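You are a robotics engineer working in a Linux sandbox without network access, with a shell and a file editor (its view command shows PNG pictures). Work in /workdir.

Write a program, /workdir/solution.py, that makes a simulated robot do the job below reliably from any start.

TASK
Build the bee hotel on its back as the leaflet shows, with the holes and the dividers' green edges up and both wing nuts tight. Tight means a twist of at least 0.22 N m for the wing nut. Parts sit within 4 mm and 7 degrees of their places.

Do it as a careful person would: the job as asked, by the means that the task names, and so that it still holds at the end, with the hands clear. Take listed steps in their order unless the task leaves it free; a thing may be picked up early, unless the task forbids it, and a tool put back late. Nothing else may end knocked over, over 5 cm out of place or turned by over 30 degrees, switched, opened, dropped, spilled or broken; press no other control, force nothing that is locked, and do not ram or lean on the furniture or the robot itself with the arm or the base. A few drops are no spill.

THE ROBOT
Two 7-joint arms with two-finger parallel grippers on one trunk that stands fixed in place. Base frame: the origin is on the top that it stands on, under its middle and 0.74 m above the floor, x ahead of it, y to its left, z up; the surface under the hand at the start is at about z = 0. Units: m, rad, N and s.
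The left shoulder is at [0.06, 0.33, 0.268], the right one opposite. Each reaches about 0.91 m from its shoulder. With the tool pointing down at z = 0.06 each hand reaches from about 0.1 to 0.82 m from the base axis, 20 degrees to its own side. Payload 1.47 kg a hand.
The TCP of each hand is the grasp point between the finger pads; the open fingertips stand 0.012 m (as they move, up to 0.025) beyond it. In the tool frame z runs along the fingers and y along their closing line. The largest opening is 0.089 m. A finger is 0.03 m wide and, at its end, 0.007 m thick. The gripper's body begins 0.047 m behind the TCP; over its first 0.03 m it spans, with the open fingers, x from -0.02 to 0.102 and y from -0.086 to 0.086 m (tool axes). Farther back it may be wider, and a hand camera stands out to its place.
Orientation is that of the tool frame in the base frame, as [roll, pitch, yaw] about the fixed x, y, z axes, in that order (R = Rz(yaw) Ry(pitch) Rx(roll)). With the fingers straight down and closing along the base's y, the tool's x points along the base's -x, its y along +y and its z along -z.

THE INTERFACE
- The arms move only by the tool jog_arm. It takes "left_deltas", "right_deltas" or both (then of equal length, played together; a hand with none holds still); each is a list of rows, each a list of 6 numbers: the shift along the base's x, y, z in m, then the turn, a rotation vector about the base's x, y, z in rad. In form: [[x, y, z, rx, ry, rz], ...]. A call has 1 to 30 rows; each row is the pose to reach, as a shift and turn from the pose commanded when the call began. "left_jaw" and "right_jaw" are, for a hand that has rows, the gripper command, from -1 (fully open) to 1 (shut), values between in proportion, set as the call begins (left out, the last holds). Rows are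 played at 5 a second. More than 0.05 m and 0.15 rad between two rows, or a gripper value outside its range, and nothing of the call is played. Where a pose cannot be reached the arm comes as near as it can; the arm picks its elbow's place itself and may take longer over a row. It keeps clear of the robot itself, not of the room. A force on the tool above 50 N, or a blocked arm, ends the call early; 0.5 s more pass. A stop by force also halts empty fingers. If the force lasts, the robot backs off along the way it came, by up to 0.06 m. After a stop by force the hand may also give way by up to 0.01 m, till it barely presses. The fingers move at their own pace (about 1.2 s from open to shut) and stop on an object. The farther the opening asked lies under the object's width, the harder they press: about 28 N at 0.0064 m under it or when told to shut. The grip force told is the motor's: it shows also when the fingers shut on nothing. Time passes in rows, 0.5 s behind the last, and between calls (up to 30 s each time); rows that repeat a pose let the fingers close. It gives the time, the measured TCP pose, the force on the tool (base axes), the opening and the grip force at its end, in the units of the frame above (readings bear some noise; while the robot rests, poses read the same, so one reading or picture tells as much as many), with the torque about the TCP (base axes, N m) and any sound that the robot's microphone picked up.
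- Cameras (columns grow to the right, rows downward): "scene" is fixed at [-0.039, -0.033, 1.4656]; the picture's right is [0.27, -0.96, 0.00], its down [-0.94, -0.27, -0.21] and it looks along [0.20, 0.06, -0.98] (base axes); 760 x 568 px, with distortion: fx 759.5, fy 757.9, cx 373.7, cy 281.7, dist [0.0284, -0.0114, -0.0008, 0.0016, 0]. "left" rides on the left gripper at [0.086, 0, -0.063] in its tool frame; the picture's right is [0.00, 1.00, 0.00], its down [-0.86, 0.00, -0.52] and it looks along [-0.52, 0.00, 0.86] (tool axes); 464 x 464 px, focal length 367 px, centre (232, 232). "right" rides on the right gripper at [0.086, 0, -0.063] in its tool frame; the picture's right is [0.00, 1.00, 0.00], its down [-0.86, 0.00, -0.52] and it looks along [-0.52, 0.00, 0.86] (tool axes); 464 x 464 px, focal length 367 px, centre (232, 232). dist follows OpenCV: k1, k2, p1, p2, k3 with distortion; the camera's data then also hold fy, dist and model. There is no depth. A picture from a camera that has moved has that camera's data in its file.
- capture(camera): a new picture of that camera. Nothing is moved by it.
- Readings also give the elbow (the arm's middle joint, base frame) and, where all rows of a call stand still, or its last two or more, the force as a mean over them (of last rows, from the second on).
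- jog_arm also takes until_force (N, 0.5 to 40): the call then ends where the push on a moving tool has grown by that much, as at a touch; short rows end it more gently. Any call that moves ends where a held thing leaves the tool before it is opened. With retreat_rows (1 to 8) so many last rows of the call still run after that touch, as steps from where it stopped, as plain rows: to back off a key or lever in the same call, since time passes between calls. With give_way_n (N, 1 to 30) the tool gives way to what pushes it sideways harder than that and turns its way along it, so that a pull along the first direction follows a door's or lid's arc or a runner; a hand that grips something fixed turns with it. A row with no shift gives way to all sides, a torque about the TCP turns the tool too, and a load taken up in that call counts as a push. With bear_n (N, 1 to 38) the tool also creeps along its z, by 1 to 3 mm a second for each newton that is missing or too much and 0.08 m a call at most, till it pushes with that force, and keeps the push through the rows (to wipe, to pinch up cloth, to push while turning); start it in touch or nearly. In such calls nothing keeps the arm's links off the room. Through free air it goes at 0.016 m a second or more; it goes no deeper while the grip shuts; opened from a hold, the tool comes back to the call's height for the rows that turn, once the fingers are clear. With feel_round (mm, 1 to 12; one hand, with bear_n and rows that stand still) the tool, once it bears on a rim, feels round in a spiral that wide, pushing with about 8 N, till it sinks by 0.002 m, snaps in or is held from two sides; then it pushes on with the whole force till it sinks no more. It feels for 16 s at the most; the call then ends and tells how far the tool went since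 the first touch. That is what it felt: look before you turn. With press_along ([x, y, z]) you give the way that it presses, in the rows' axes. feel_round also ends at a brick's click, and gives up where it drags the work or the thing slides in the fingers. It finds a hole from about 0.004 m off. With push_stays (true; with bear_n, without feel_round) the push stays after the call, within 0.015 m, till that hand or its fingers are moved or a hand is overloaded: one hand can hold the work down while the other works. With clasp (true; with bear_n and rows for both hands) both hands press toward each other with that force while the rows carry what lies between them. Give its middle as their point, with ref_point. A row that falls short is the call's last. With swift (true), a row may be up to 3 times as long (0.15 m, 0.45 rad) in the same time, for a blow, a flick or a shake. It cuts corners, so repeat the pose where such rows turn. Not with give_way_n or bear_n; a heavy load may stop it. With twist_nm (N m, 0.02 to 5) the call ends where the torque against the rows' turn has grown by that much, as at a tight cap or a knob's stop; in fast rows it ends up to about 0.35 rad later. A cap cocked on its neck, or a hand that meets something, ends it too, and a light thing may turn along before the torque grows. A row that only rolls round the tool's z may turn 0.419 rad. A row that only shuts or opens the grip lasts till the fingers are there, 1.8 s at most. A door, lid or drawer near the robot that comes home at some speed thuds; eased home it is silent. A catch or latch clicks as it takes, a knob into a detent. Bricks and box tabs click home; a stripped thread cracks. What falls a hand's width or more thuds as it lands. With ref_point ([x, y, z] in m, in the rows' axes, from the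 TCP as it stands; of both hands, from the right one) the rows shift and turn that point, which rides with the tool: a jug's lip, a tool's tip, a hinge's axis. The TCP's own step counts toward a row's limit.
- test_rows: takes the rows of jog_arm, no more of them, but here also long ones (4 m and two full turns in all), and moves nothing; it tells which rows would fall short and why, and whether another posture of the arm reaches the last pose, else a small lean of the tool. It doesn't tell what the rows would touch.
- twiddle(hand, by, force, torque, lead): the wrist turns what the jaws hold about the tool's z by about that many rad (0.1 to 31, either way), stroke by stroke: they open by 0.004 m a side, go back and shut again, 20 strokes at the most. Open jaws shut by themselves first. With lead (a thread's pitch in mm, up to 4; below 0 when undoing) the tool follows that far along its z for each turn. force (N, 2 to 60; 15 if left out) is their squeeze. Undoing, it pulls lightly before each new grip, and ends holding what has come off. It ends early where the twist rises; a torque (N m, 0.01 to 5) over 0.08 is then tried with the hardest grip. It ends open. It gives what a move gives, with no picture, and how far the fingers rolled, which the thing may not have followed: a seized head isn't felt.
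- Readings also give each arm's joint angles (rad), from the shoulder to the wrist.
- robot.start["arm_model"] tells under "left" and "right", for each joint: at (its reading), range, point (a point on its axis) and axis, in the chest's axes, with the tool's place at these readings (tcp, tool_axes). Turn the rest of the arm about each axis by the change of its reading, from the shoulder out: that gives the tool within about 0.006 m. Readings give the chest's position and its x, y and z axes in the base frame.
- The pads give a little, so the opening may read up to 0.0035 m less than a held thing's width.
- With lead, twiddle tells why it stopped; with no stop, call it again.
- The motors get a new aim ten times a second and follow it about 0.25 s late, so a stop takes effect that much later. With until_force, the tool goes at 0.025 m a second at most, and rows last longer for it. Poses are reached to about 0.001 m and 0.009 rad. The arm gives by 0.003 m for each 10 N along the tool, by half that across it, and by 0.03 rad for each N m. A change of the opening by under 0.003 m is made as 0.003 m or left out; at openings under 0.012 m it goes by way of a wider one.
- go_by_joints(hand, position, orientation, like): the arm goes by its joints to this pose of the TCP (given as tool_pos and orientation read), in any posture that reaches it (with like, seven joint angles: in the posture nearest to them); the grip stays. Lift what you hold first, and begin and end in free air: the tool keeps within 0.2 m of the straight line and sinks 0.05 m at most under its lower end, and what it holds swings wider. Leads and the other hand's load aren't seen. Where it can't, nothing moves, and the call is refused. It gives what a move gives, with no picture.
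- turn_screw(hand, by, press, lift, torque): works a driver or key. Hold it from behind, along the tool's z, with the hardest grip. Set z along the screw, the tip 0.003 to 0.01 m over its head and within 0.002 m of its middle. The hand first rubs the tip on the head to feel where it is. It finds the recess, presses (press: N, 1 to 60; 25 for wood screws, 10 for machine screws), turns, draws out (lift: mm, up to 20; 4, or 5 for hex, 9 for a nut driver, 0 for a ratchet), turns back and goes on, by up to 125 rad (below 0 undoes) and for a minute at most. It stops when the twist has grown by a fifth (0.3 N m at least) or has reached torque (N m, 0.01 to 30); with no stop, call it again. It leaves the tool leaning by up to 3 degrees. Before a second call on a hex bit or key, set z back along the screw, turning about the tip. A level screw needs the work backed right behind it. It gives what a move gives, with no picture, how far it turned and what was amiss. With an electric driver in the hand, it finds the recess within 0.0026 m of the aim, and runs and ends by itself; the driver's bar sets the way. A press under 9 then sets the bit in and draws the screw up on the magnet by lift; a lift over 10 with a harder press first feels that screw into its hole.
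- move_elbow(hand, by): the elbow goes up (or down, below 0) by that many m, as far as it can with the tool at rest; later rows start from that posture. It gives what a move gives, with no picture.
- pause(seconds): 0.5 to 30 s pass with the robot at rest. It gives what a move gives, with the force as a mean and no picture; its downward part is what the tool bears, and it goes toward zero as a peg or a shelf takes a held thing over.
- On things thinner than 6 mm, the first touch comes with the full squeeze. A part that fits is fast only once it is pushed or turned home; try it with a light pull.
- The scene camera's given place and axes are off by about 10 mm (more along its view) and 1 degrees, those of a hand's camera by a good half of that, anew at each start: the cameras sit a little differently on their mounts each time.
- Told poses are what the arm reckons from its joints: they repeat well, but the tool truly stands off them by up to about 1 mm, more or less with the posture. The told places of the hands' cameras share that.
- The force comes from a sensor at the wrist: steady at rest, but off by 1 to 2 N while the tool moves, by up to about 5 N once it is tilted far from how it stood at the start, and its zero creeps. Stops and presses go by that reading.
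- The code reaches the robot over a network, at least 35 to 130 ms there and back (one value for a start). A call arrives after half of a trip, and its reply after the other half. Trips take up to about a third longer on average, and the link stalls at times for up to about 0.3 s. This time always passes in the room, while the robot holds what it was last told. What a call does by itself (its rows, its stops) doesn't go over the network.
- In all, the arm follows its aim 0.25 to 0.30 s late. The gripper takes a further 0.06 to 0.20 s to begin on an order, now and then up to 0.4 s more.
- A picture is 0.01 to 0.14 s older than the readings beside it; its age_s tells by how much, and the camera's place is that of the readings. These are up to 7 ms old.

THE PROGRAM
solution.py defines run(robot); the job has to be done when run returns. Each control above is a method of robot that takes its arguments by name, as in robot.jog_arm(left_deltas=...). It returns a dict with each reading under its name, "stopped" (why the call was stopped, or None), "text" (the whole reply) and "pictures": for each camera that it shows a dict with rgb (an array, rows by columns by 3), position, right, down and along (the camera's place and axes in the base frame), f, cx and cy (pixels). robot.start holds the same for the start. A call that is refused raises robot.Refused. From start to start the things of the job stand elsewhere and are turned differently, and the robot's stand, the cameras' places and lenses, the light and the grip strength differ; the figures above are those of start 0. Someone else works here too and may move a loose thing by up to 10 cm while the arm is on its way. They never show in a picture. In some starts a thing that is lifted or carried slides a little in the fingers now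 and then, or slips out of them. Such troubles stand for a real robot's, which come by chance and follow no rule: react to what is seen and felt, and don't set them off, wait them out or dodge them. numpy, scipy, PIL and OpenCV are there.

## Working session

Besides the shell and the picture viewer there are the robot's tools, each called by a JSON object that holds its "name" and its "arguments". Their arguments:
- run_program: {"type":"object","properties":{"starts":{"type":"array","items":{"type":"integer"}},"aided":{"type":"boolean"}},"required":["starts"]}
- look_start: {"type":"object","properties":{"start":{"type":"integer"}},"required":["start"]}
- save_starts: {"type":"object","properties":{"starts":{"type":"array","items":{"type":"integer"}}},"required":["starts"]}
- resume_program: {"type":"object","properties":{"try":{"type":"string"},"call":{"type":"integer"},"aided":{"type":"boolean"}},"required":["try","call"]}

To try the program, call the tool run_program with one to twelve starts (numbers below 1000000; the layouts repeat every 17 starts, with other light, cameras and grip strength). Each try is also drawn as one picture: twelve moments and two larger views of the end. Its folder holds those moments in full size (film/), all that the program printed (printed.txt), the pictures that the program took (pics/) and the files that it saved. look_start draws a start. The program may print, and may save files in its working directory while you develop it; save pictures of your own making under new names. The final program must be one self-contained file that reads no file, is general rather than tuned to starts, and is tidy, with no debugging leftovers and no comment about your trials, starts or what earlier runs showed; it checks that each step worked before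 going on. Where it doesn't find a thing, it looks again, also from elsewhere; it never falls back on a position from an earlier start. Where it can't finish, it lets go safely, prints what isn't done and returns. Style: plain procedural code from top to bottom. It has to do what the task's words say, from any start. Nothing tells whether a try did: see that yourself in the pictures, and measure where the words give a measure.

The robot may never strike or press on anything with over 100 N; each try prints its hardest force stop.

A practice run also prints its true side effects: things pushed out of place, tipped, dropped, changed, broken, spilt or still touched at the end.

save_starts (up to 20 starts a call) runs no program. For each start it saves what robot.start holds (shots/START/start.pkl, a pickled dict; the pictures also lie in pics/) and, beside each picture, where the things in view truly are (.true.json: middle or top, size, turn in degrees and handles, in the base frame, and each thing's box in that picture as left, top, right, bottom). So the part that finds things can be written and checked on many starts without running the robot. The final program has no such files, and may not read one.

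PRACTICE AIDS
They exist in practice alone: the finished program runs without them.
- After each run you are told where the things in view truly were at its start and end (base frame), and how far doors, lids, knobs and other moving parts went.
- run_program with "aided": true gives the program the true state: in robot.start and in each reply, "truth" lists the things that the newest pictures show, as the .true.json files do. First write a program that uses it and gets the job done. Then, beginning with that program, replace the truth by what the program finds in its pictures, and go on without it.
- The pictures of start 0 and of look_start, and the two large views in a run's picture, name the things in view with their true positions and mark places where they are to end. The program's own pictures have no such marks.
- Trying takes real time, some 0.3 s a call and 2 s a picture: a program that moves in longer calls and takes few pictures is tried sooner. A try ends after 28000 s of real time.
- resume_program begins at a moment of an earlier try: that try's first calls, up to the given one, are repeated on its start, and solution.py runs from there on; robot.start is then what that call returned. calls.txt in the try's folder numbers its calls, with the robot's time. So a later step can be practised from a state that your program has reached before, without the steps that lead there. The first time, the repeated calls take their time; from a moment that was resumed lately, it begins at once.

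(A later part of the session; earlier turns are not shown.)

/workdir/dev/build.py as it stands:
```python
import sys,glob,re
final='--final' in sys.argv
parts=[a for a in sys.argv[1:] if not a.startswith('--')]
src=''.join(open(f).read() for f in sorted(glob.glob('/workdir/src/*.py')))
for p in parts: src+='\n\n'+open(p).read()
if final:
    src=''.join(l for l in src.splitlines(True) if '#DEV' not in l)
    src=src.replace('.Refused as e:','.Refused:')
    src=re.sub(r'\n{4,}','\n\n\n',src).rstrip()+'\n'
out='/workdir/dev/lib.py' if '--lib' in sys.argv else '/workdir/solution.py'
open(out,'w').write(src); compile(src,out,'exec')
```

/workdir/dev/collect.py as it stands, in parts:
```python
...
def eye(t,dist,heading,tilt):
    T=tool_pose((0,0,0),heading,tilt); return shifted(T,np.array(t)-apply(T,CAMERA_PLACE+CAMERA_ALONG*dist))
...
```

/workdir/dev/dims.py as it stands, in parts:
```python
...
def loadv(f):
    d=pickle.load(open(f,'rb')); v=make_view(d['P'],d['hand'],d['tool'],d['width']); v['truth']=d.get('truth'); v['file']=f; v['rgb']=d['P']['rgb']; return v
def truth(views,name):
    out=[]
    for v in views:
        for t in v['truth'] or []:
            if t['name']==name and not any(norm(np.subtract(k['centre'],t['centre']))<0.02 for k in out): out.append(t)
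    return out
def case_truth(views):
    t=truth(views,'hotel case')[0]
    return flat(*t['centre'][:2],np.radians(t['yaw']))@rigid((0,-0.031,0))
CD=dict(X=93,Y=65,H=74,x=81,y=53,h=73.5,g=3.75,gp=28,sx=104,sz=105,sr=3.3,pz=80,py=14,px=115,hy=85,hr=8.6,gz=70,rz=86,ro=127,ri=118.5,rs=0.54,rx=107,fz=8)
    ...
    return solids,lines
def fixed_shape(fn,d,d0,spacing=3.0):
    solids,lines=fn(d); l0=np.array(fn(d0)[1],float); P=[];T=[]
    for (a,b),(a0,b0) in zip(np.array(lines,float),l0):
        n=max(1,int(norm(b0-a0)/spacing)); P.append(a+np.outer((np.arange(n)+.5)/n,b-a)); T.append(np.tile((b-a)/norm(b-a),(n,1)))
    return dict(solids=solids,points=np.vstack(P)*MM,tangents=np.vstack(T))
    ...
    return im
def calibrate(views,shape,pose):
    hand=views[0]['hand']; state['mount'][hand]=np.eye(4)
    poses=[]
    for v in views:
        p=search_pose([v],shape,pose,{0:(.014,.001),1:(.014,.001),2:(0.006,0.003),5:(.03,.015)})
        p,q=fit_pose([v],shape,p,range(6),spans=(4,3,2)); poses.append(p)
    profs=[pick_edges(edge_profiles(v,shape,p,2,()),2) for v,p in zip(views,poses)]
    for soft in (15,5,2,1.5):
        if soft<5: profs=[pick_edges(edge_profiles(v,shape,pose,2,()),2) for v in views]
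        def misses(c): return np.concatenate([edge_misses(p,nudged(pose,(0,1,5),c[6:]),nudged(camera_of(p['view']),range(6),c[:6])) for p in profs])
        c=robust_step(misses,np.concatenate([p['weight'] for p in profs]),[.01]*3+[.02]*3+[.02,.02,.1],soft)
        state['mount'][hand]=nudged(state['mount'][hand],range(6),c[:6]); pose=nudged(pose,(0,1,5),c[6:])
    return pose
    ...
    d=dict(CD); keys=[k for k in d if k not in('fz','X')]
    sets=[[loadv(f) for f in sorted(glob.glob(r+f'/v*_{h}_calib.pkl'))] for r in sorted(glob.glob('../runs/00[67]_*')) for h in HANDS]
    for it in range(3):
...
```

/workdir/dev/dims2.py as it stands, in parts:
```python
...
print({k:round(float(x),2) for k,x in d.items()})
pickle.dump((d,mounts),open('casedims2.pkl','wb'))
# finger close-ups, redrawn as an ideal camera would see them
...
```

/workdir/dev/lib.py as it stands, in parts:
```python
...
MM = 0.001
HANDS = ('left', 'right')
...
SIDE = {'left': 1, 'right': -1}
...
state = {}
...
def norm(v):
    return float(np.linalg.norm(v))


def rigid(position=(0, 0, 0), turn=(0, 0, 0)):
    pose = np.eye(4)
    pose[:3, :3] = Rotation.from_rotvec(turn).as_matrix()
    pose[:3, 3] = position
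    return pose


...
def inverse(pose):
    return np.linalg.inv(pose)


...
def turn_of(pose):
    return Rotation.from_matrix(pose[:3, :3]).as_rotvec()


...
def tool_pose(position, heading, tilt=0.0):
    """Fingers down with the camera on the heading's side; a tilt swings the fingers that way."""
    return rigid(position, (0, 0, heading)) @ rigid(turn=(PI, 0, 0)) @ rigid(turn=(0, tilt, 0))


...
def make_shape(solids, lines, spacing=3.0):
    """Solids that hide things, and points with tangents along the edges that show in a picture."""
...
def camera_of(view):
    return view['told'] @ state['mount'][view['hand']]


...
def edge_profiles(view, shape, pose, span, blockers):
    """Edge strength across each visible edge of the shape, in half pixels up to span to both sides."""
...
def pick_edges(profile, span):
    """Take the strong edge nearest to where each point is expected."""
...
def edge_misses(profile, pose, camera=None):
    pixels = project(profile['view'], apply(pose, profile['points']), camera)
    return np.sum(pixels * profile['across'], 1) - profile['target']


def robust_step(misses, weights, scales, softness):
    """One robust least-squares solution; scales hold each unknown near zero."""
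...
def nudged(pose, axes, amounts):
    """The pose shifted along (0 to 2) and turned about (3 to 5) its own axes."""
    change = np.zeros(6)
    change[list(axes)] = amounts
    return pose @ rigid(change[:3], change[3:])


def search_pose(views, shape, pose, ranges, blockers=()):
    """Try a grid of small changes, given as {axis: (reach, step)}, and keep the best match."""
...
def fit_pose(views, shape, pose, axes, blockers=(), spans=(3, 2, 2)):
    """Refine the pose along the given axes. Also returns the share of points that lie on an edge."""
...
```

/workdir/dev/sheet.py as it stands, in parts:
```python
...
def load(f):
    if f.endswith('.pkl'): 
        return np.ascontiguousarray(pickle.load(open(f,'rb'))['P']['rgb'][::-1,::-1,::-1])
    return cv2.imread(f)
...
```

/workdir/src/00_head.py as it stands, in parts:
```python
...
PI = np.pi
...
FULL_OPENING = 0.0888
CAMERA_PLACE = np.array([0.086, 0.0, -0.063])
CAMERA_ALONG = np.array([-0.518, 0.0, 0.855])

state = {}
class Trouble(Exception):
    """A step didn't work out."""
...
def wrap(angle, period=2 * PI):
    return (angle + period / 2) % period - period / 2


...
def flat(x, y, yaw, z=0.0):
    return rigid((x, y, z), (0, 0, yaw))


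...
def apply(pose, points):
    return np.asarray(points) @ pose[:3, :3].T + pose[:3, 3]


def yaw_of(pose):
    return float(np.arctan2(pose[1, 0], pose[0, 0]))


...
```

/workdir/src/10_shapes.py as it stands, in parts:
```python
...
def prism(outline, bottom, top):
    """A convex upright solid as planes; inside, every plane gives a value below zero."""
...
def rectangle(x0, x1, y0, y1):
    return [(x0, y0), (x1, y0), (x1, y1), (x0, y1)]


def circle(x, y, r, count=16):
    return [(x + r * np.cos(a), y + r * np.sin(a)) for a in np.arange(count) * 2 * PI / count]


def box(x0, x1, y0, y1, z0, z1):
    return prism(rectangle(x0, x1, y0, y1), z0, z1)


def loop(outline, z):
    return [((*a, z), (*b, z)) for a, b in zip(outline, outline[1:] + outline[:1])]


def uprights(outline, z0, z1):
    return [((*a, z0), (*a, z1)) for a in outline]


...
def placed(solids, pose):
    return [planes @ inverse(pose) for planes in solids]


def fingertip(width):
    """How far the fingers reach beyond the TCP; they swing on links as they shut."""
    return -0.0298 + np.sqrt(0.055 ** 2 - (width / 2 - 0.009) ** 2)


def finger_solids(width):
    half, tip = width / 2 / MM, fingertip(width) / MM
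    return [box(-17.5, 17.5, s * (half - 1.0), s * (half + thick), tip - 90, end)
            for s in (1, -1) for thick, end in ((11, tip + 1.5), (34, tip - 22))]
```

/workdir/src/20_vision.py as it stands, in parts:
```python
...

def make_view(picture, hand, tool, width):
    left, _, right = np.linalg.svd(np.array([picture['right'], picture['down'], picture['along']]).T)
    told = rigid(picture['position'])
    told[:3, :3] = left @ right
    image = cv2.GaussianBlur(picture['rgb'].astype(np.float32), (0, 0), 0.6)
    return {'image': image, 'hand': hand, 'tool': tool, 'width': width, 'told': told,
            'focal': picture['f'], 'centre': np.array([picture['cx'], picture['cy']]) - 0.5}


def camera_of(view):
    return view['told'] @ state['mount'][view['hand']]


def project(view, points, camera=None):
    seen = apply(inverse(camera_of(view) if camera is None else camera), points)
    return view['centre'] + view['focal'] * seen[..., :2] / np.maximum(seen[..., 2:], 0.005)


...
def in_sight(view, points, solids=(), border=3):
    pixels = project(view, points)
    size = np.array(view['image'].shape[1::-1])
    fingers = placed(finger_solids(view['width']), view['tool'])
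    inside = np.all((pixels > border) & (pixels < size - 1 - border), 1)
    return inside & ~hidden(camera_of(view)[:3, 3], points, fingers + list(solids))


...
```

View /workdir/tmp/a.png

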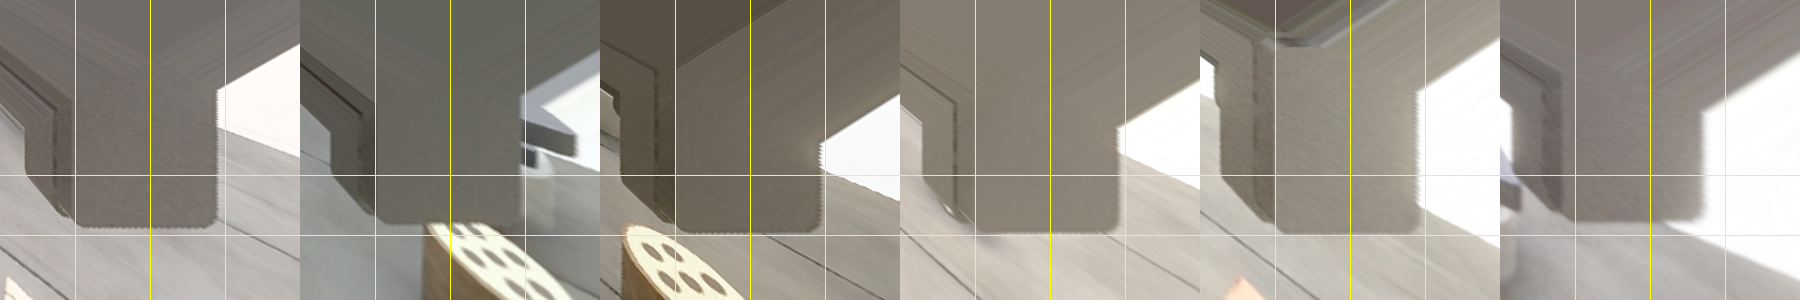

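```bash
cd /workdir/dev; cat > dims3.py <<'E'
from dims import *
d,mounts=pickle.load(open('casedims2.pkl','rb'))
sets={(r.split('/')[2],h):[loadv(f) for f in sorted(glob.glob(r+f'/v*_{h}_calib.pkl'))] for r in sorted(glob.glob('../runs/00[67]_*')) for h in HANDS}
shape=fixed_shape(case_shape,d,CD)
import lib
for key,vs in sets.items():
    M,pose=mounts[key]; state['mount'][key[1]]=M
    # free focal
    f=0; 
    for it in range(3):
        profs=[pick_edges(edge_profiles(v,shape,pose,2,()),2) for v in vs]
        def misses(c):
            return np.concatenate([edge_misses({**p,'view':{**p['view'],'focal':p['view']['focal']*(1+c[9])}},nudged(pose,(0,1,5),c[6:9]),nudged(camera_of(p['view']),range(6),c[:6])) for p in profs])
        c=robust_step(misses,np.concatenate([p['weight'] for p in profs]),[.01]*3+[.02]*3+[.02,.02,.1,.05],1.5)
    res=[]
    fs=lib.finger_solids; lib.finger_solids=lambda w:[]
    for s in (1,-1):
        y=s*vs[0]['width']/2/MM
        sh=make_shape([],[((-11,y,11),(11,y,11)),((-14,y,8),(-14,y,-6))],1)
        p=search_pose(vs,sh,vs[0]['tool'],{0:(.005,.0005),2:(.005,.0005)}) if 0 else None
        vv=[{**v,'told':inverse(v['tool'])@v['told'],'tool':np.eye(4)} for v in vs]
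        p=search_pose(vv,sh,np.eye(4),{0:(.005,.0005),2:(.005,.0005)}); p,q=fit_pose(vv,sh,p,(0,2))
        res+=[-14+p[0,3]*1e3,11+p[2,3]*1e3,q]
    lib.finger_solids=fs
    print(key[0][4:],key[1][0],'df%',round(c[9]*100,2),np.round(res,1),'told cam',np.round(vv[0]['told'][:3,3]*1e3,1),np.round(vv[3]['told'][:3,3]*1e3,1),vs[0]['width'])
E
python3 dims3.py
```

```text
start0 l df% -0.02 [-15.4  12.1   0.6 -13.7  10.8   0.5] told cam [ 86.   -0.5 -62.5] [ 86.7   0.3 -62.4] 0.0888
start0 r df% -0.26 [-14.5  11.6   0.6 -15.3  11.    0.6] told cam [ 86.9   0.6 -62.6] [ 85.8  -0.3 -63. ] 0.0888
start1 l df% -0.2 [-13.9  10.3   0.6 -14.9  11.6   0.5] told cam [ 87.6  -0.6 -61.4] [ 88.2   0.5 -61.6] 0.0887
start1 r df% -0.37 [-15.1  12.2   0.5 -15.3  10.5   0.5] told cam [ 86.2   0.6 -62.2] [ 86.2  -0.7 -62.3] 0.0887
start2 l df% -0.17 [-13.6  10.7   0.4 -13.9  11.8   0.4] told cam [ 87.    0.2 -62.2] [ 85.3  -0.1 -62.6] 0.0888
start2 r df% -0.32 [-14.7  12.1   0.7 -13.4  10.9   0.6] told cam [ 85.7   0.  -62.3] [ 86.9   0.1 -62. ] 0.0888
start3 l df% 0.02 [-14.   11.6   0.5 -15.5  11.6   0.5] told cam [ 87.4   0.2 -62.2] [ 85.6   0.3 -62.8] 0.0889
start3 r df% 0.07 [-15.2  11.6   0.7 -13.8  10.6   0.7] told cam [ 85.8  -0.2 -62.4] [ 86.6   0.  -62.8] 0.0889
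start4 l df% 0.17 [-14.5  11.5   0.5 -14.7  11.1   0.4] told cam [ 85.1  -0.1 -62.5] [ 87.4  -0.2 -62.3] 0.0889
start4 r df% 0.36 [-13.8   9.9   0.6 -15.4  12.1   0.5] told cam [ 87.    0.5 -62.2] [ 85.9   0.2 -62.4] 0.0889
start5 l df% -0.65 [-15.4  11.7   0.4 -15.4  11.2   0.4] told cam [ 85.5  -0.5 -62.4] [ 86.9   0.4 -62.1] 0.0889
start5 r df% 0.0 [-16.8  11.2   0.4 -14.5  11.2   0.6] told cam [ 86.5   0.2 -62.5] [ 85.4  -0.3 -62.8] 0.0889
start6 l df% 0.27 [-10.6   9.5   0.4 -17.5  12.8   0.5] told cam [ 86.7  -1.  -62.6] [ 86.2   1.2 -62.1] 0.0888
start6 r df% -0.25 [-16.   10.7   0.4 -14.4  11.9   0.5] told cam [ 85.7   0.5 -62.2] [ 86.4  -0.5 -61.8] 0.0888
start7 l df% 0.36 [-16.   11.5   0.5 -13.3  10.    0.6] told cam [ 85.5   0.4 -62.5] [ 86.1  -0.8 -62.6] 0.0889
start7 r df% 0.14 [-13.6  11.5   0.6 -14.1  11.2   0.6] told cam [ 86.8  -0.1 -62.5] [ 86.1   0.3 -62.7] 0.0889
start8 l df% -0.06 [-16.   13.1   0.6 -14.1   9.6   0.4] told cam [ 85.3   0.5 -62.2] [ 86.7  -1.  -62.4] 0.0888
start8 r df% -0.19 [-14.4  11.1   0.6 -13.8  12.1   0.5] told cam [ 87.   -0.2 -62.4] [ 85.6   0.3 -62.6] 0.0888
```

```bash
cd /workdir/dev; python3 - <<'E'
from dims import *
for r in sorted(glob.glob('../runs/007_*'))[:3]:
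  for h in HANDS:
    s=SIDE[h]
    for f,(x,y,hd,t) in zip(sorted(glob.glob(r+f'/v*_{h}_survey.pkl')),[(0.36,0.42,0.2,0.15),(0.46,0.36,0.0,0.45),(0.45,0.08,-0.2,0.45),(0.34,0.12,-0.3,0.1)]):
        v=loadv(f); C=tool_pose((x,y*s,0.38),hd*s,t)
        a=inverse(C)@v['told']; b=inverse(v['tool'])@v['told']; m=inverse(C)@v['tool']
        print(h[0],'cmd->cam',np.round(a[:3,3]*1e3,1),np.round(turn_of(a)*1e3),'meas->cam',np.round(b[:3,3]*1e3,1),np.round(turn_of(b)*1e3),'cmd->meas',np.round(m[:3,3]*1e3,1))
E
```

```text
l cmd->cam [ 88.1   0.5 -61.2] [-430. -426. 1531.] meas->cam [ 87.9   0.8 -61.3] [-426. -428. 1530.] cmd->meas [ 0.1 -0.2  0. ]
l cmd->cam [ 87.8   1.1 -61.6] [-427. -424. 1528.] meas->cam [ 87.9   0.6 -61.8] [-427. -425. 1530.] cmd->meas [-0.1  0.7  0.2]
l cmd->cam [ 87.9   0.5 -61.4] [-428. -426. 1530.] meas->cam [ 87.9   0.7 -61.4] [-426. -427. 1530.] cmd->meas [-0.1 -0.1 -0.1]
l cmd->cam [ 88.3   0.3 -61.2] [-426. -423. 1528.] meas->cam [ 88.5   0.6 -61.2] [-427. -427. 1529.] cmd->meas [-0.1 -0.1  0.3]
r cmd->cam [ 85.6   0.2 -62.4] [-429. -428. 1534.] meas->cam [ 85.6   0.4 -62.5] [-426. -427. 1530.] cmd->meas [-0.1 -0.4 -0.1]
r cmd->cam [ 85.2   0.5 -62.1] [-430. -430. 1532.] meas->cam [ 85.4   0.4 -62.9] [-426. -426. 1530.] cmd->meas [-0.5 -0.1  0.3]
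r cmd->cam [ 86.    0.4 -62.1] [-428. -431. 1532.] meas->cam [ 85.6   0.1 -62.6] [-426. -427. 1529.] cmd->meas [0.1 0.  0.2]
r cmd->cam [ 85.5  -0.6 -62.4] [-428. -425. 1529.] meas->cam [ 85.5   0.2 -62.7] [-426. -426. 1531.] cmd->meas [-0.1 -0.5  0.2]
l cmd->cam [ 85.1  -0.2 -62.3] [-430. -426. 1529.] meas->cam [ 85.4  -0.3 -62.4] [-428. -426. 1527.] cmd->meas [-0.3  0.1  0. ]
l cmd->cam [ 84.8  -0.3 -63.1] [-428. -422. 1530.] meas->cam [ 85.1  -0.2 -63.1] [-427. -426. 1529.] cmd->meas [-0.2  0.1  0.1]
l cmd->cam [ 85.2  -0.4 -63.2] [-430. -424. 1526.] meas->cam [ 85.1   0.1 -63. ] [-427. -426. 1529.] cmd->meas [ 0.  -0.1 -0.3]
l cmd->cam [ 84.4  -0.1 -63.6] [-424. -421. 1529.] meas->cam [ 85.4   0.2 -62.8] [-428. -425. 1530.] cmd->meas [-0.6 -0.1 -0.4]
r cmd->cam [ 86.7  -1.7 -62.1] [-433. -423. 1526.] meas->cam [ 86.   -0.5 -62. ] [-427. -427. 1529.] cmd->meas [ 0.6 -0.5 -0.2]
r cmd->cam [ 85.8  -0.8 -62. ] [-429. -425. 1529.] meas->cam [ 85.7  -0.6 -62.3] [-427. -426. 1528.] cmd->meas [ 0.  -0.1  0.4]
r cmd->cam [ 86.3  -0.8 -62.2] [-427. -424. 1526.] meas->cam [ 86.3  -0.7 -62.2] [-427. -426. 1528.] cmd->meas [0.2 0.  0.1]
r cmd->cam [ 86.3  -0.9 -62.7] [-427. -422. 1530.] meas->cam [ 86.5  -0.3 -62.1] [-428. -429. 1528.] cmd->meas [ 0.1 -0.4 -0.2]
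l cmd->cam [ 85.4   0.2 -62.3] [-427. -425. 1530.] meas->cam [ 85.6  -0.2 -62.7] [-425. -425. 1527.] cmd->meas [-0.2  0.3  0.3]
l cmd->cam [ 85.1   0.3 -62.9] [-428. -428. 1523.] meas->cam [ 85.1   0.4 -63. ] [-423. -425. 1528.] cmd->meas [-0.3  0.2 -0.4]
l cmd->cam [ 85.8   0.1 -62.7] [-428. -426. 1525.] meas->cam [ 85.3   0.2 -63.2] [-425. -425. 1528.] cmd->meas [0.4 0.1 0.2]
l cmd->cam [ 85.5   0.5 -63. ] [-425. -426. 1531.] meas->cam [ 85.7   0.6 -62.5] [-428. -426. 1527.] cmd->meas [-0.1 -0.4 -0.3]
r cmd->cam [ 85.5  -0.3 -62.8] [-421. -425. 1525.] meas->cam [ 85.7  -0.3 -62.5] [-424. -426. 1528.] cmd->meas [-0.1  0.1 -0.1]
r cmd->cam [ 85.2  -0.6 -63. ] [-423. -427. 1530.] meas->cam [ 85.9  -0.5 -62.8] [-424. -426. 1528.] cmd->meas [-0.7 -0.3 -0.2]
r cmd->cam [ 85.7  -0.8 -62.8] [-421. -424. 1530.] meas->cam [ 85.9  -0.8 -62.6] [-426. -425. 1529.] cmd->meas [ 0.1 -0.2  0.1]
r cmd->cam [ 86.   -0.1 -63.2] [-421. -424. 1528.] meas->cam [ 86.4  -0.1 -62.3] [-427. -428. 1528.] cmd->meas [-0.  -0.1 -0.4]
```

```bash
cd /workdir/dev; cat > dims3.py <<'E'
from dims import *
d,mounts=pickle.load(open('casedims2.pkl','rb'))
sets={(r.split('/')[2],h):[loadv(f) for f in sorted(glob.glob(r+f'/v*_{h}_calib.pkl'))] for r in sorted(glob.glob('../runs/00[67]_*')) for h in HANDS}
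shape=fixed_shape(case_shape,d,CD)
import lib
rel=[inverse(v['tool'])@v['told'] for vs in sets.values() for v in vs]
N=rigid(np.mean([r[:3,3] for r in rel],0),np.mean([turn_of(r) for r in rel],0)); print(np.round(N,4))
N[:3,3]=[0.0863,0,-0.0625]
R={'A':[],'B':[]}
for key,vs0 in sets.items():
  line=''
  for hyp in 'AB':
    M,pose=mounts[key]; state['mount'][key[1]]=M
    vs=[{**v,'told':v['told'] if hyp=='A' else v['tool']@N} for v in vs0]
    for soft in (5,2,1.5):
        profs=[pick_edges(edge_profiles(v,shape,pose,3,()),3) for v in vs]
        def misses(c): return np.concatenate([edge_misses(p,nudged(pose,(0,1,5),c[6:9]),nudged(camera_of(p['view']),range(6),c[:6])) for p in profs])
        c=robust_step(misses,np.concatenate([p['weight'] for p in profs]),[.01]*3+[.02]*3+[.02,.02,.1],soft)
        state['mount'][key[1]]=nudged(state['mount'][key[1]],range(6),c[:6]); pose=nudged(pose,(0,1,5),c[6:])
    sc=norm(np.std([fit_pose([v],shape,pose,(0,1,5))[0][:2,3] for v in vs],0))*1e3
    res=[]
    fs=lib.finger_solids; lib.finger_solids=lambda w:[]
    for s in (1,-1):
        y=s*vs[0]['width']/2/MM
        sh=make_shape([],[((-11,y,11),(11,y,11)),((-14,y,8),(-14,y,-6))],1)
        vv=[{**v,'told':N,'tool':np.eye(4)} for v in vs]
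        p=search_pose(vv,sh,np.eye(4),{0:(.005,.0005),2:(.005,.0005)}); p,q=fit_pose(vv,sh,p,(0,2))
        res+=[-14+p[0,3]*1e3,11+p[2,3]*1e3]
    lib.finger_solids=fs
    R[hyp].append(res+[sc]); line+=f' {hyp} {sc:.2f} {np.round(res,1)} pos {np.round((inverse(case_truth(vs))@pose)[:2,3]*1e3,1)}'
  print(key[0][4:],key[1][0],line,np.round(np.mean([v['told'][:3,3]-(v['tool']@N)[:3,3] for v in vs0],0)*1e3,1))
for h in 'AB': print(np.round(np.mean(R[h],0),2),np.round(np.std(R[h],0),2))
E
python3 dims3.py
```

```text
[[-4.000e-04 -8.559e-01 -5.171e-01  8.620e-02]
 [ 1.000e+00 -4.000e-04 -2.000e-04  0.000e+00]
 [-0.000e+00 -5.171e-01  8.559e-01 -6.240e-02]
 [ 0.000e+00  0.000e+00  0.000e+00  1.000e+00]]
start0 l  A 0.17 [-14.2  11.4 -14.5  11.6] pos [-0.5  0.8] B 0.20 [-14.6  11.6 -14.9  11.3] pos [-0.6  0.4] [ 0.4 -0.  -0. ]
start0 r  A 0.23 [-14.   11.7 -15.1  11.1] pos [-0.3 -0.7] B 0.16 [-14.5  12.2 -14.1  10.5] pos [-0.8 -0.2] [-0.3 -0.5  0.1]
start1 l  A 0.13 [-15.7   9.6 -16.3  10.1] pos [ 1.  -0.2] B 0.18 [-14.3  10.8 -14.7  11. ] pos [ 0.4 -0.3] [ 0.6 -1.  -0.8]
start1 r  A 0.23 [-13.8  12.2 -14.1  11.3] pos [ 0.2 -0.4] B 0.28 [-15.   11.7 -14.3  11.3] pos [-0.3  0.2] [-0.7 -0.2 -0.1]
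start2 l  A 0.11 [-14.6  10.8 -14.8  10.8] pos [ 0.  -1.5] B 0.19 [-14.7  11.2 -14.9  10.8] pos [ 0.1 -0.3] [-0.9  0.3 -0.2]
start2 r  A 0.07 [-14.3  11.5 -14.1  10.8] pos [-0.4 -0.2] B 0.25 [-14.8  11.4 -13.9  11.3] pos [-0.1  0. ] [ 0.   0.5 -0.3]
start3 l  A 0.10 [-14.8  12.  -13.6  11.1] pos [ 0.2 -0.8] B 0.28 [-14.5  11.5 -14.1  11.8] pos [ 0.  -0.4] [-0.8 -0.  -0.1]
start3 r  A 0.10 [-15.   11.3 -13.9  10.8] pos [-0.6 -1. ] B 0.17 [-14.2  10.7 -14.5  11.8] pos [-0.1 -1.1] [-0.1  0.3  0. ]
start4 l  A 0.33 [-13.    9.9 -16.1  11.6] pos [-0.9  0.4] B 0.38 [-13.2  11.2 -16.1  11. ] pos [0.3 1. ] [ 1.   0.5 -0.2]
start4 r  A 0.08 [-14.3  10.3 -14.6  11.2] pos [-1.4  1. ] B 0.24 [-14.1  10.2 -15.7  11.3] pos [-0.5  0.2] [ 0.1 -0.6 -0.2]
start5 l  A 0.26 [-13.3  10.8 -15.9  11.9] pos [-1.2  1. ] B 0.14 [-14.2  11.4 -15.6  11.8] pos [-0.3  0.8] [ 0.7 -0.1 -0.3]
start5 r  A 0.18 [-15.6  11.  -13.6  10.6] pos [0.3 0.6] B 0.22 [-15.2  11.6 -14.1  10.5] pos [0.2 0.1] [-0.3 -0.8 -0.1]
start6 l  A 0.21 [-13.   10.1 -15.5  11.8] pos [-0.6 -1.1] B 0.26 [-13.6  11.5 -14.6  11. ] pos [-0.6 -0.4] [-0.3 -1.1 -0.3]
start6 r  A 0.21 [-14.1  10.9 -14.5  11.2] pos [-1.4  0.1] B 0.23 [-14.1  11.3 -14.7  11.5] pos [-0.8 -0.2] [-0.7  0.  -0.4]
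start7 l  A 0.10 [-14.1  11.3 -15.2  11.7] pos [ 1.7 -0.6] B 0.28 [-13.9  12.1 -14.1  11.2] pos [0.7 0.2] [ 0.5  0.9 -0. ]
start7 r  A 0.22 [-14.   11.8 -14.2  11.3] pos [ 0.7 -0.4] B 0.26 [-14.1  10.7 -15.   12.2] pos [ 0.8 -0.4] [ 0.4 -0.4 -0. ]
start8 l  A 0.10 [-14.6  12.2 -13.4  11.1] pos [-0.1  1.3] B 0.23 [-15.4  12.7 -12.6  10.6] pos [0.1 0.8] [ 0.4  0.8 -0.1]
start8 r  A 0.08 [-14.8  10.7 -14.7  11.3] pos [0.6 0.1] B 0.29 [-15.5  11.3 -13.9  10.7] pos [-0.  0.] [ 0.4 -0.4 -0.1]
[-14.28  11.1  -14.66  11.18   0.16] [0.73 0.74 0.84 0.44 0.07]
[-14.44  11.39 -14.55  11.19   0.23] [0.59 0.58 0.77 0.48 0.06]
```

```bash
cd /workdir; cat >> src/10_shapes.py <<'E'
RIM, FLOOR, STUD_X, STUD_TOP = 74 * MM, 8 * MM, 104 * MM, 105 * MM


def case_shape(inner_edges):
    """The case on its back. Its origin is on the table under the middle of the cells; y points to the roof."""
    rim = rectangle(-92.9, 92.9, -64.7, 64.7)
    solids = [box(-92.9, 92.9, 53, 64.7, 0, 74.4), box(-92.9, 92.9, -64.7, -53, 0, 74.4),
              prism([(-93, 65), (93, 65), (0, 117)], 0, 70.4)]
    lines = loop(rim, 74.4) + loop([(92.9, 57), rim[1], rim[0], (-92.9, 57)], 0)[:3] + uprights(rim[:2], 3, 71)
    lines += loop(circle(0, 87.5, 8.8, 20), 70.4)
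    for s in (1, -1):
        post = rectangle(s * 92.9, s * 114.9, -13.9, 13.9)
        roof = [(0, 127.5), (s * 110.2, 65.8), (s * 105.8, 57.8), (0, 117)]
        solids += [box(s * 81, s * 92.9, -64.7, 64.7, 0, 74.4), prism(post, 0, 80.2), prism(roof, 0, 82.1),
                   prism(circle(s * 104, 0, 3.3, 8), 0, 104.4)]
        lines += loop(post, 80.2) + uprights(post[1:3], 3, 77) + loop(circle(s * 104, 0, 3.3, 10), 104.4)
        lines += loop(roof, 82.1)[:3] + loop(roof, 0)[:2] + uprights(roof[1:3], 3, 80)
        lines.append(((s * 5, 114.2, 70.4), (s * 85, 69.4, 70.4)))
        if inner_edges:
            lines += [((a, s * 53, 73.8), (b, s * 53, 73.8)) for a, b in ((-77, -34), (-22, 22), (34, 77))]
            lines += [((s * 81.1, a, 73.8), (s * 81.1, b, 73.8)) for a, b in ((-49, -6), (6, 49))]
            lines += uprights([(s * 81.1, 4.1), (s * 81.1, -4.1)] + [(x, s * 53) for x in (-32, -23.7, 23.7, 32)], 20, 68)
    return make_shape(solids, lines)


def fingers_shape(width):
    """The lower and the far edge of each finger pad, in the tool's frame."""
    tip = fingertip(width) / MM - 0.9
    return make_shape([], [edge for y in (width / 2 / MM, -width / 2 / MM) for edge in
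                           (((-11, y, tip), (11, y, tip)), ((-14.5, y, tip - 3), (-14.5, y, tip - 17)))], 1.0)


EMPTY_CASE, FILLED_CASE = case_shape(True), case_shape(False)
E
python3 - <<'E'
import re
p='/workdir/src/20_vision.py'; s=open(p).read()
a=s.index('def make_view'); b=s.index('def project')
s=s[:a]+'''def make_view(picture, hand, tool, width):
    """A hand's picture with the tool's pose; the camera's axes are told more finely than the tool's."""
    left, _, right = np.linalg.svd(np.array([picture['right'], picture['down'], picture['along']]).T)
    tool = rigid(tool[:3, 3])
    tool[:3, :3] = left @ right @ CAMERA[:3, :3].T
    image = cv2.GaussianBlur(picture['rgb'].astype(np.float32), (0, 0), 0.6)
    return {'image': image, 'hand': hand, 'tool': tool, 'width': width,
            'focal': picture['f'], 'centre': np.array([picture['cx'], picture['cy']]) - 0.5}


def camera_of(view):
    return view['tool'] @ state['mount'][view['hand']]


'''+s[b:]
s=s.replace("    fingers = placed(finger_solids(view['width']), view['tool'])\n","    fingers = placed(finger_solids(view['width']), view['tool']) if view['width'] is not None else []\n")
s+='''def calibrate_camera(views, case):
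    """Find where the camera truly sits on its hand, from views of the case and of the open fingers."""
    hand = views[0]['hand']
    state['mount'][hand] = CAMERA
    fingers = fingers_shape(views[0]['width'])
    bare = [dict(view, tool=np.eye(4), width=None) for view in views]
    first = []
    for view in views:
        pose = search_pose([view], EMPTY_CASE, case, {0: (0.022, 0.0015), 1: (0.022, 0.0015), 2: (0.012, 0.004), 5: (0.04, 0.02)})
        pose, share = fit_pose([view], EMPTY_CASE, pose, range(6), spans=(4, 3, 2))
        if share > 0.55:
            first.append(pick_edges(edge_profiles(view, EMPTY_CASE, pose, 2, ()), 2))
    if len(first) < 3:
        raise Trouble('the case is not seen well enough to check the %s camera' % hand)
    for softness, finger_span in ((20, 0), (6, 0), (2, 0), (2, 6), (2, 3), (1.5, 2)):
        on_case = first if softness > 2 else [pick_edges(edge_profiles(p['view'], EMPTY_CASE, case, 2, ()), 2) for p in first]
        on_fingers = [edge_profiles(view, fingers, np.eye(4), finger_span, ()) for view in bare if finger_span]
        on_fingers = [pick_edges(p, finger_span) for p in on_fingers if p is not None]
        slack = softness / max(finger_span, softness)

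        def misses(change):
            mount = nudged(state['mount'][hand], range(6), change[:6])
            pose = nudged(case, (0, 1, 5), change[6:])
            return np.concatenate([edge_misses(p, pose, p['view']['tool'] @ mount) for p in on_case]
                                  + [edge_misses(p, np.eye(4), mount) * slack for p in on_fingers])

        weights = np.concatenate([p['weight'] for p in on_case] + [4 * p['weight'] for p in on_fingers])
        change = robust_step(misses, weights, [0.01] * 3 + [0.02] * 3 + [0.02, 0.02, 0.1], softness)
        state['mount'][hand] = nudged(state['mount'][hand], range(6), change[:6])
        case = nudged(case, (0, 1, 5), change[6:])
    return case


'''
open(p,'w').write(s)
p='/workdir/src/00_head.py'; s=open(p).read()
s=s.replace('''CAMERA_PLACE = np.array([0.086, 0.0, -0.063])
CAMERA_ALONG = np.array([-0.518, 0.0, 0.855])
''','''CAMERA = np.array([[0, -0.855931, -0.51709, 0.0862], [1, 0, 0, 0], [0, -0.51709, 0.855931, -0.0625], [0, 0, 0, 1]])
''')
open(p,'w').write(s)
s=open('/workdir/dev/dims.py').read()
a=s.index('CD=dict'); b=s.index('def fixed_shape'); c=s.index('def calibrate')
s=s[:a]+s[b:c]+'''
import os
def runviews(r,pat='*'): return [loadv(f) for f in sorted(glob.glob(r+f'/v*_{pat}.pkl'))]
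RUNS=sorted(glob.glob('/workdir/runs/00[67]_*'))
def setup(r):
    f=r+'/mount.pk'
    state['mount']={h:CAMERA for h in HANDS}
    if not os.path.exists(f):
        cs={}
        for h in HANDS:
            vs=runviews(r,h+'_calib'); cs[h]=calibrate_camera(vs,case_truth(vs))
        pickle.dump((state['mount'],cs),open(f,'wb'))
    state['mount'],cs=pickle.load(open(f,'rb')); return cs
def ortho(v,pose,ur,vr,s=6,grid=10,gamma=1):
    u=np.arange(ur[0]*s,ur[1]*s)/s; w=np.arange(vr[1]*s,vr[0]*s,-1)/s
    X=np.stack(np.broadcast_arrays(u[None,:],w[:,None],0.),-1)*MM
    uv=project(v,apply(pose,X)).astype(np.float32)
    im=cv2.remap(np.ascontiguousarray(v['rgb'][:,:,::-1]),uv[...,0],uv[...,1],cv2.INTER_CUBIC)
    ov=im.copy()
    for g in range(int(np.ceil(ur[0]/grid))*grid,ur[1],grid):
        x=int((g-ur[0])*s); cv2.line(ov,(x,0),(x,im.shape[0]),(255,0,255),1)
        for i in (im,ov): cv2.putText(i,str(g),(x+1,12),0,0.4,(0,255,255),1)
    for g in range(int(np.ceil(vr[0]/grid))*grid,vr[1],grid):
        y=int((vr[1]-g)*s); cv2.line(ov,(0,y),(im.shape[1],y),(255,0,255),1)
        for i in (im,ov): cv2.putText(i,str(g),(1,y-1),0,0.4,(0,255,255),1)
    return cv2.addWeighted(im,0.65,ov,0.35,0)
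def tile(ims,cols,name='/workdir/tmp/a.png'):
    h=max(i.shape[0] for i in ims);w=max(i.shape[1] for i in ims)
    ims=[cv2.copyMakeBorder(i,0,h-i.shape[0],0,w-i.shape[1],0) for i in ims]
    while len(ims)%cols: ims.append(ims[0]*0)
    cv2.imwrite(name,np.vstack([np.hstack(ims[i:i+cols]) for i in range(0,len(ims),cols)]))
def tpose(t,z=0): return flat(*t['centre'][:2],np.radians(t['yaw']),z)
def central(v,name):
    ts=truth([v],name); return min(ts,key=lambda t:norm(project(v,np.array(t['centre']))-232))
state['mount']={h:CAMERA for h in HANDS}
'''
open('/workdir/dev/tools.py','w').write(s)
E
python3 dev/build.py --lib; cd dev; python3 - <<'E'
from tools import *
ims=[];ims2=[]
for r in RUNS:
    cs=setup(r); T=case_truth(runviews(r,'left_calib'))
    print([np.round((inverse(T)@c)[:2,3]*1e3,1) for c in cs.values()],[round(np.degrees(wrap(yaw_of(c)-yaw_of(T))),2) for c in cs.values()])
for r in RUNS[2:4]:
    setup(r)
    v=runviews(r,'left_guard')[0]; t=central(v,'mesh guard')
    ims.append(ortho(v,tpose(t,0.02 if len(ims)==0 else 0.004),(-120,120),(-72,72),3.6))
    v=runviews(r,'left_divider')[1 if len(ims)==1 else 0]; t=truth([v],'long divider')[0] if len(ims)==1 else min(truth([v],'short divider'),key=lambda t:t['centre'][0])
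    ims.append(ortho(v,tpose(t)@rigid(turn=(PI/2,0,0))@rigid((0,0,-0.003)) if len(ims)==1 else tpose(t,0.072),(-120,120),(-42,102),3.6))
tile(ims,2)
for r in RUNS[1:4]:
    setup(r)
    for n in ('drilled block','drilled log','cane bundle','wing nut'):
        v=runviews(r,'right_'+n.split()[-1])[0]; t=central(v,n)
        ims2.append(ortho(v,tpose(t,0.065 if n!='wing nut' else 0.0095),(-28,28),(-28,28),6,5))
tile(ims2,4,'../tmp/b.png')
E
```

```text
[array([-0.6,  0.4]), array([-0.9, -0.3])] [np.float64(-0.24), np.float64(-0.26)]
[array([ 0.4, -0.5]), array([-0.3,  0.1])] [np.float64(0.03), np.float64(0.04)]
[array([ 0.1, -0.5]), array([ 0.1, -0.1])] [np.float64(-0.49), np.float64(-0.47)]
[array([ 0.1, -0.1]), array([-0.1, -0.9])] [np.float64(0.33), np.float64(0.34)]
[array([-0.1,  1.3]), array([-0.9,  0.3])] [np.float64(-0.14), np.float64(0.0)]
[array([-0.4,  0.9]), array([0.1, 0. ])] [np.float64(0.04), np.float64(0.02)]
[array([-0.7, -0.2]), array([-0.7,  0.1])] [np.float64(-0.16), np.float64(-0.09)]
[array([1. , 0.3]), array([ 1.2, -0.2])] [np.float64(0.49), np.float64(0.51)]
[array([0.3, 0.8]), array([ 0.2, -0.1])] [np.float64(-0.13), np.float64(-0.0)]
```

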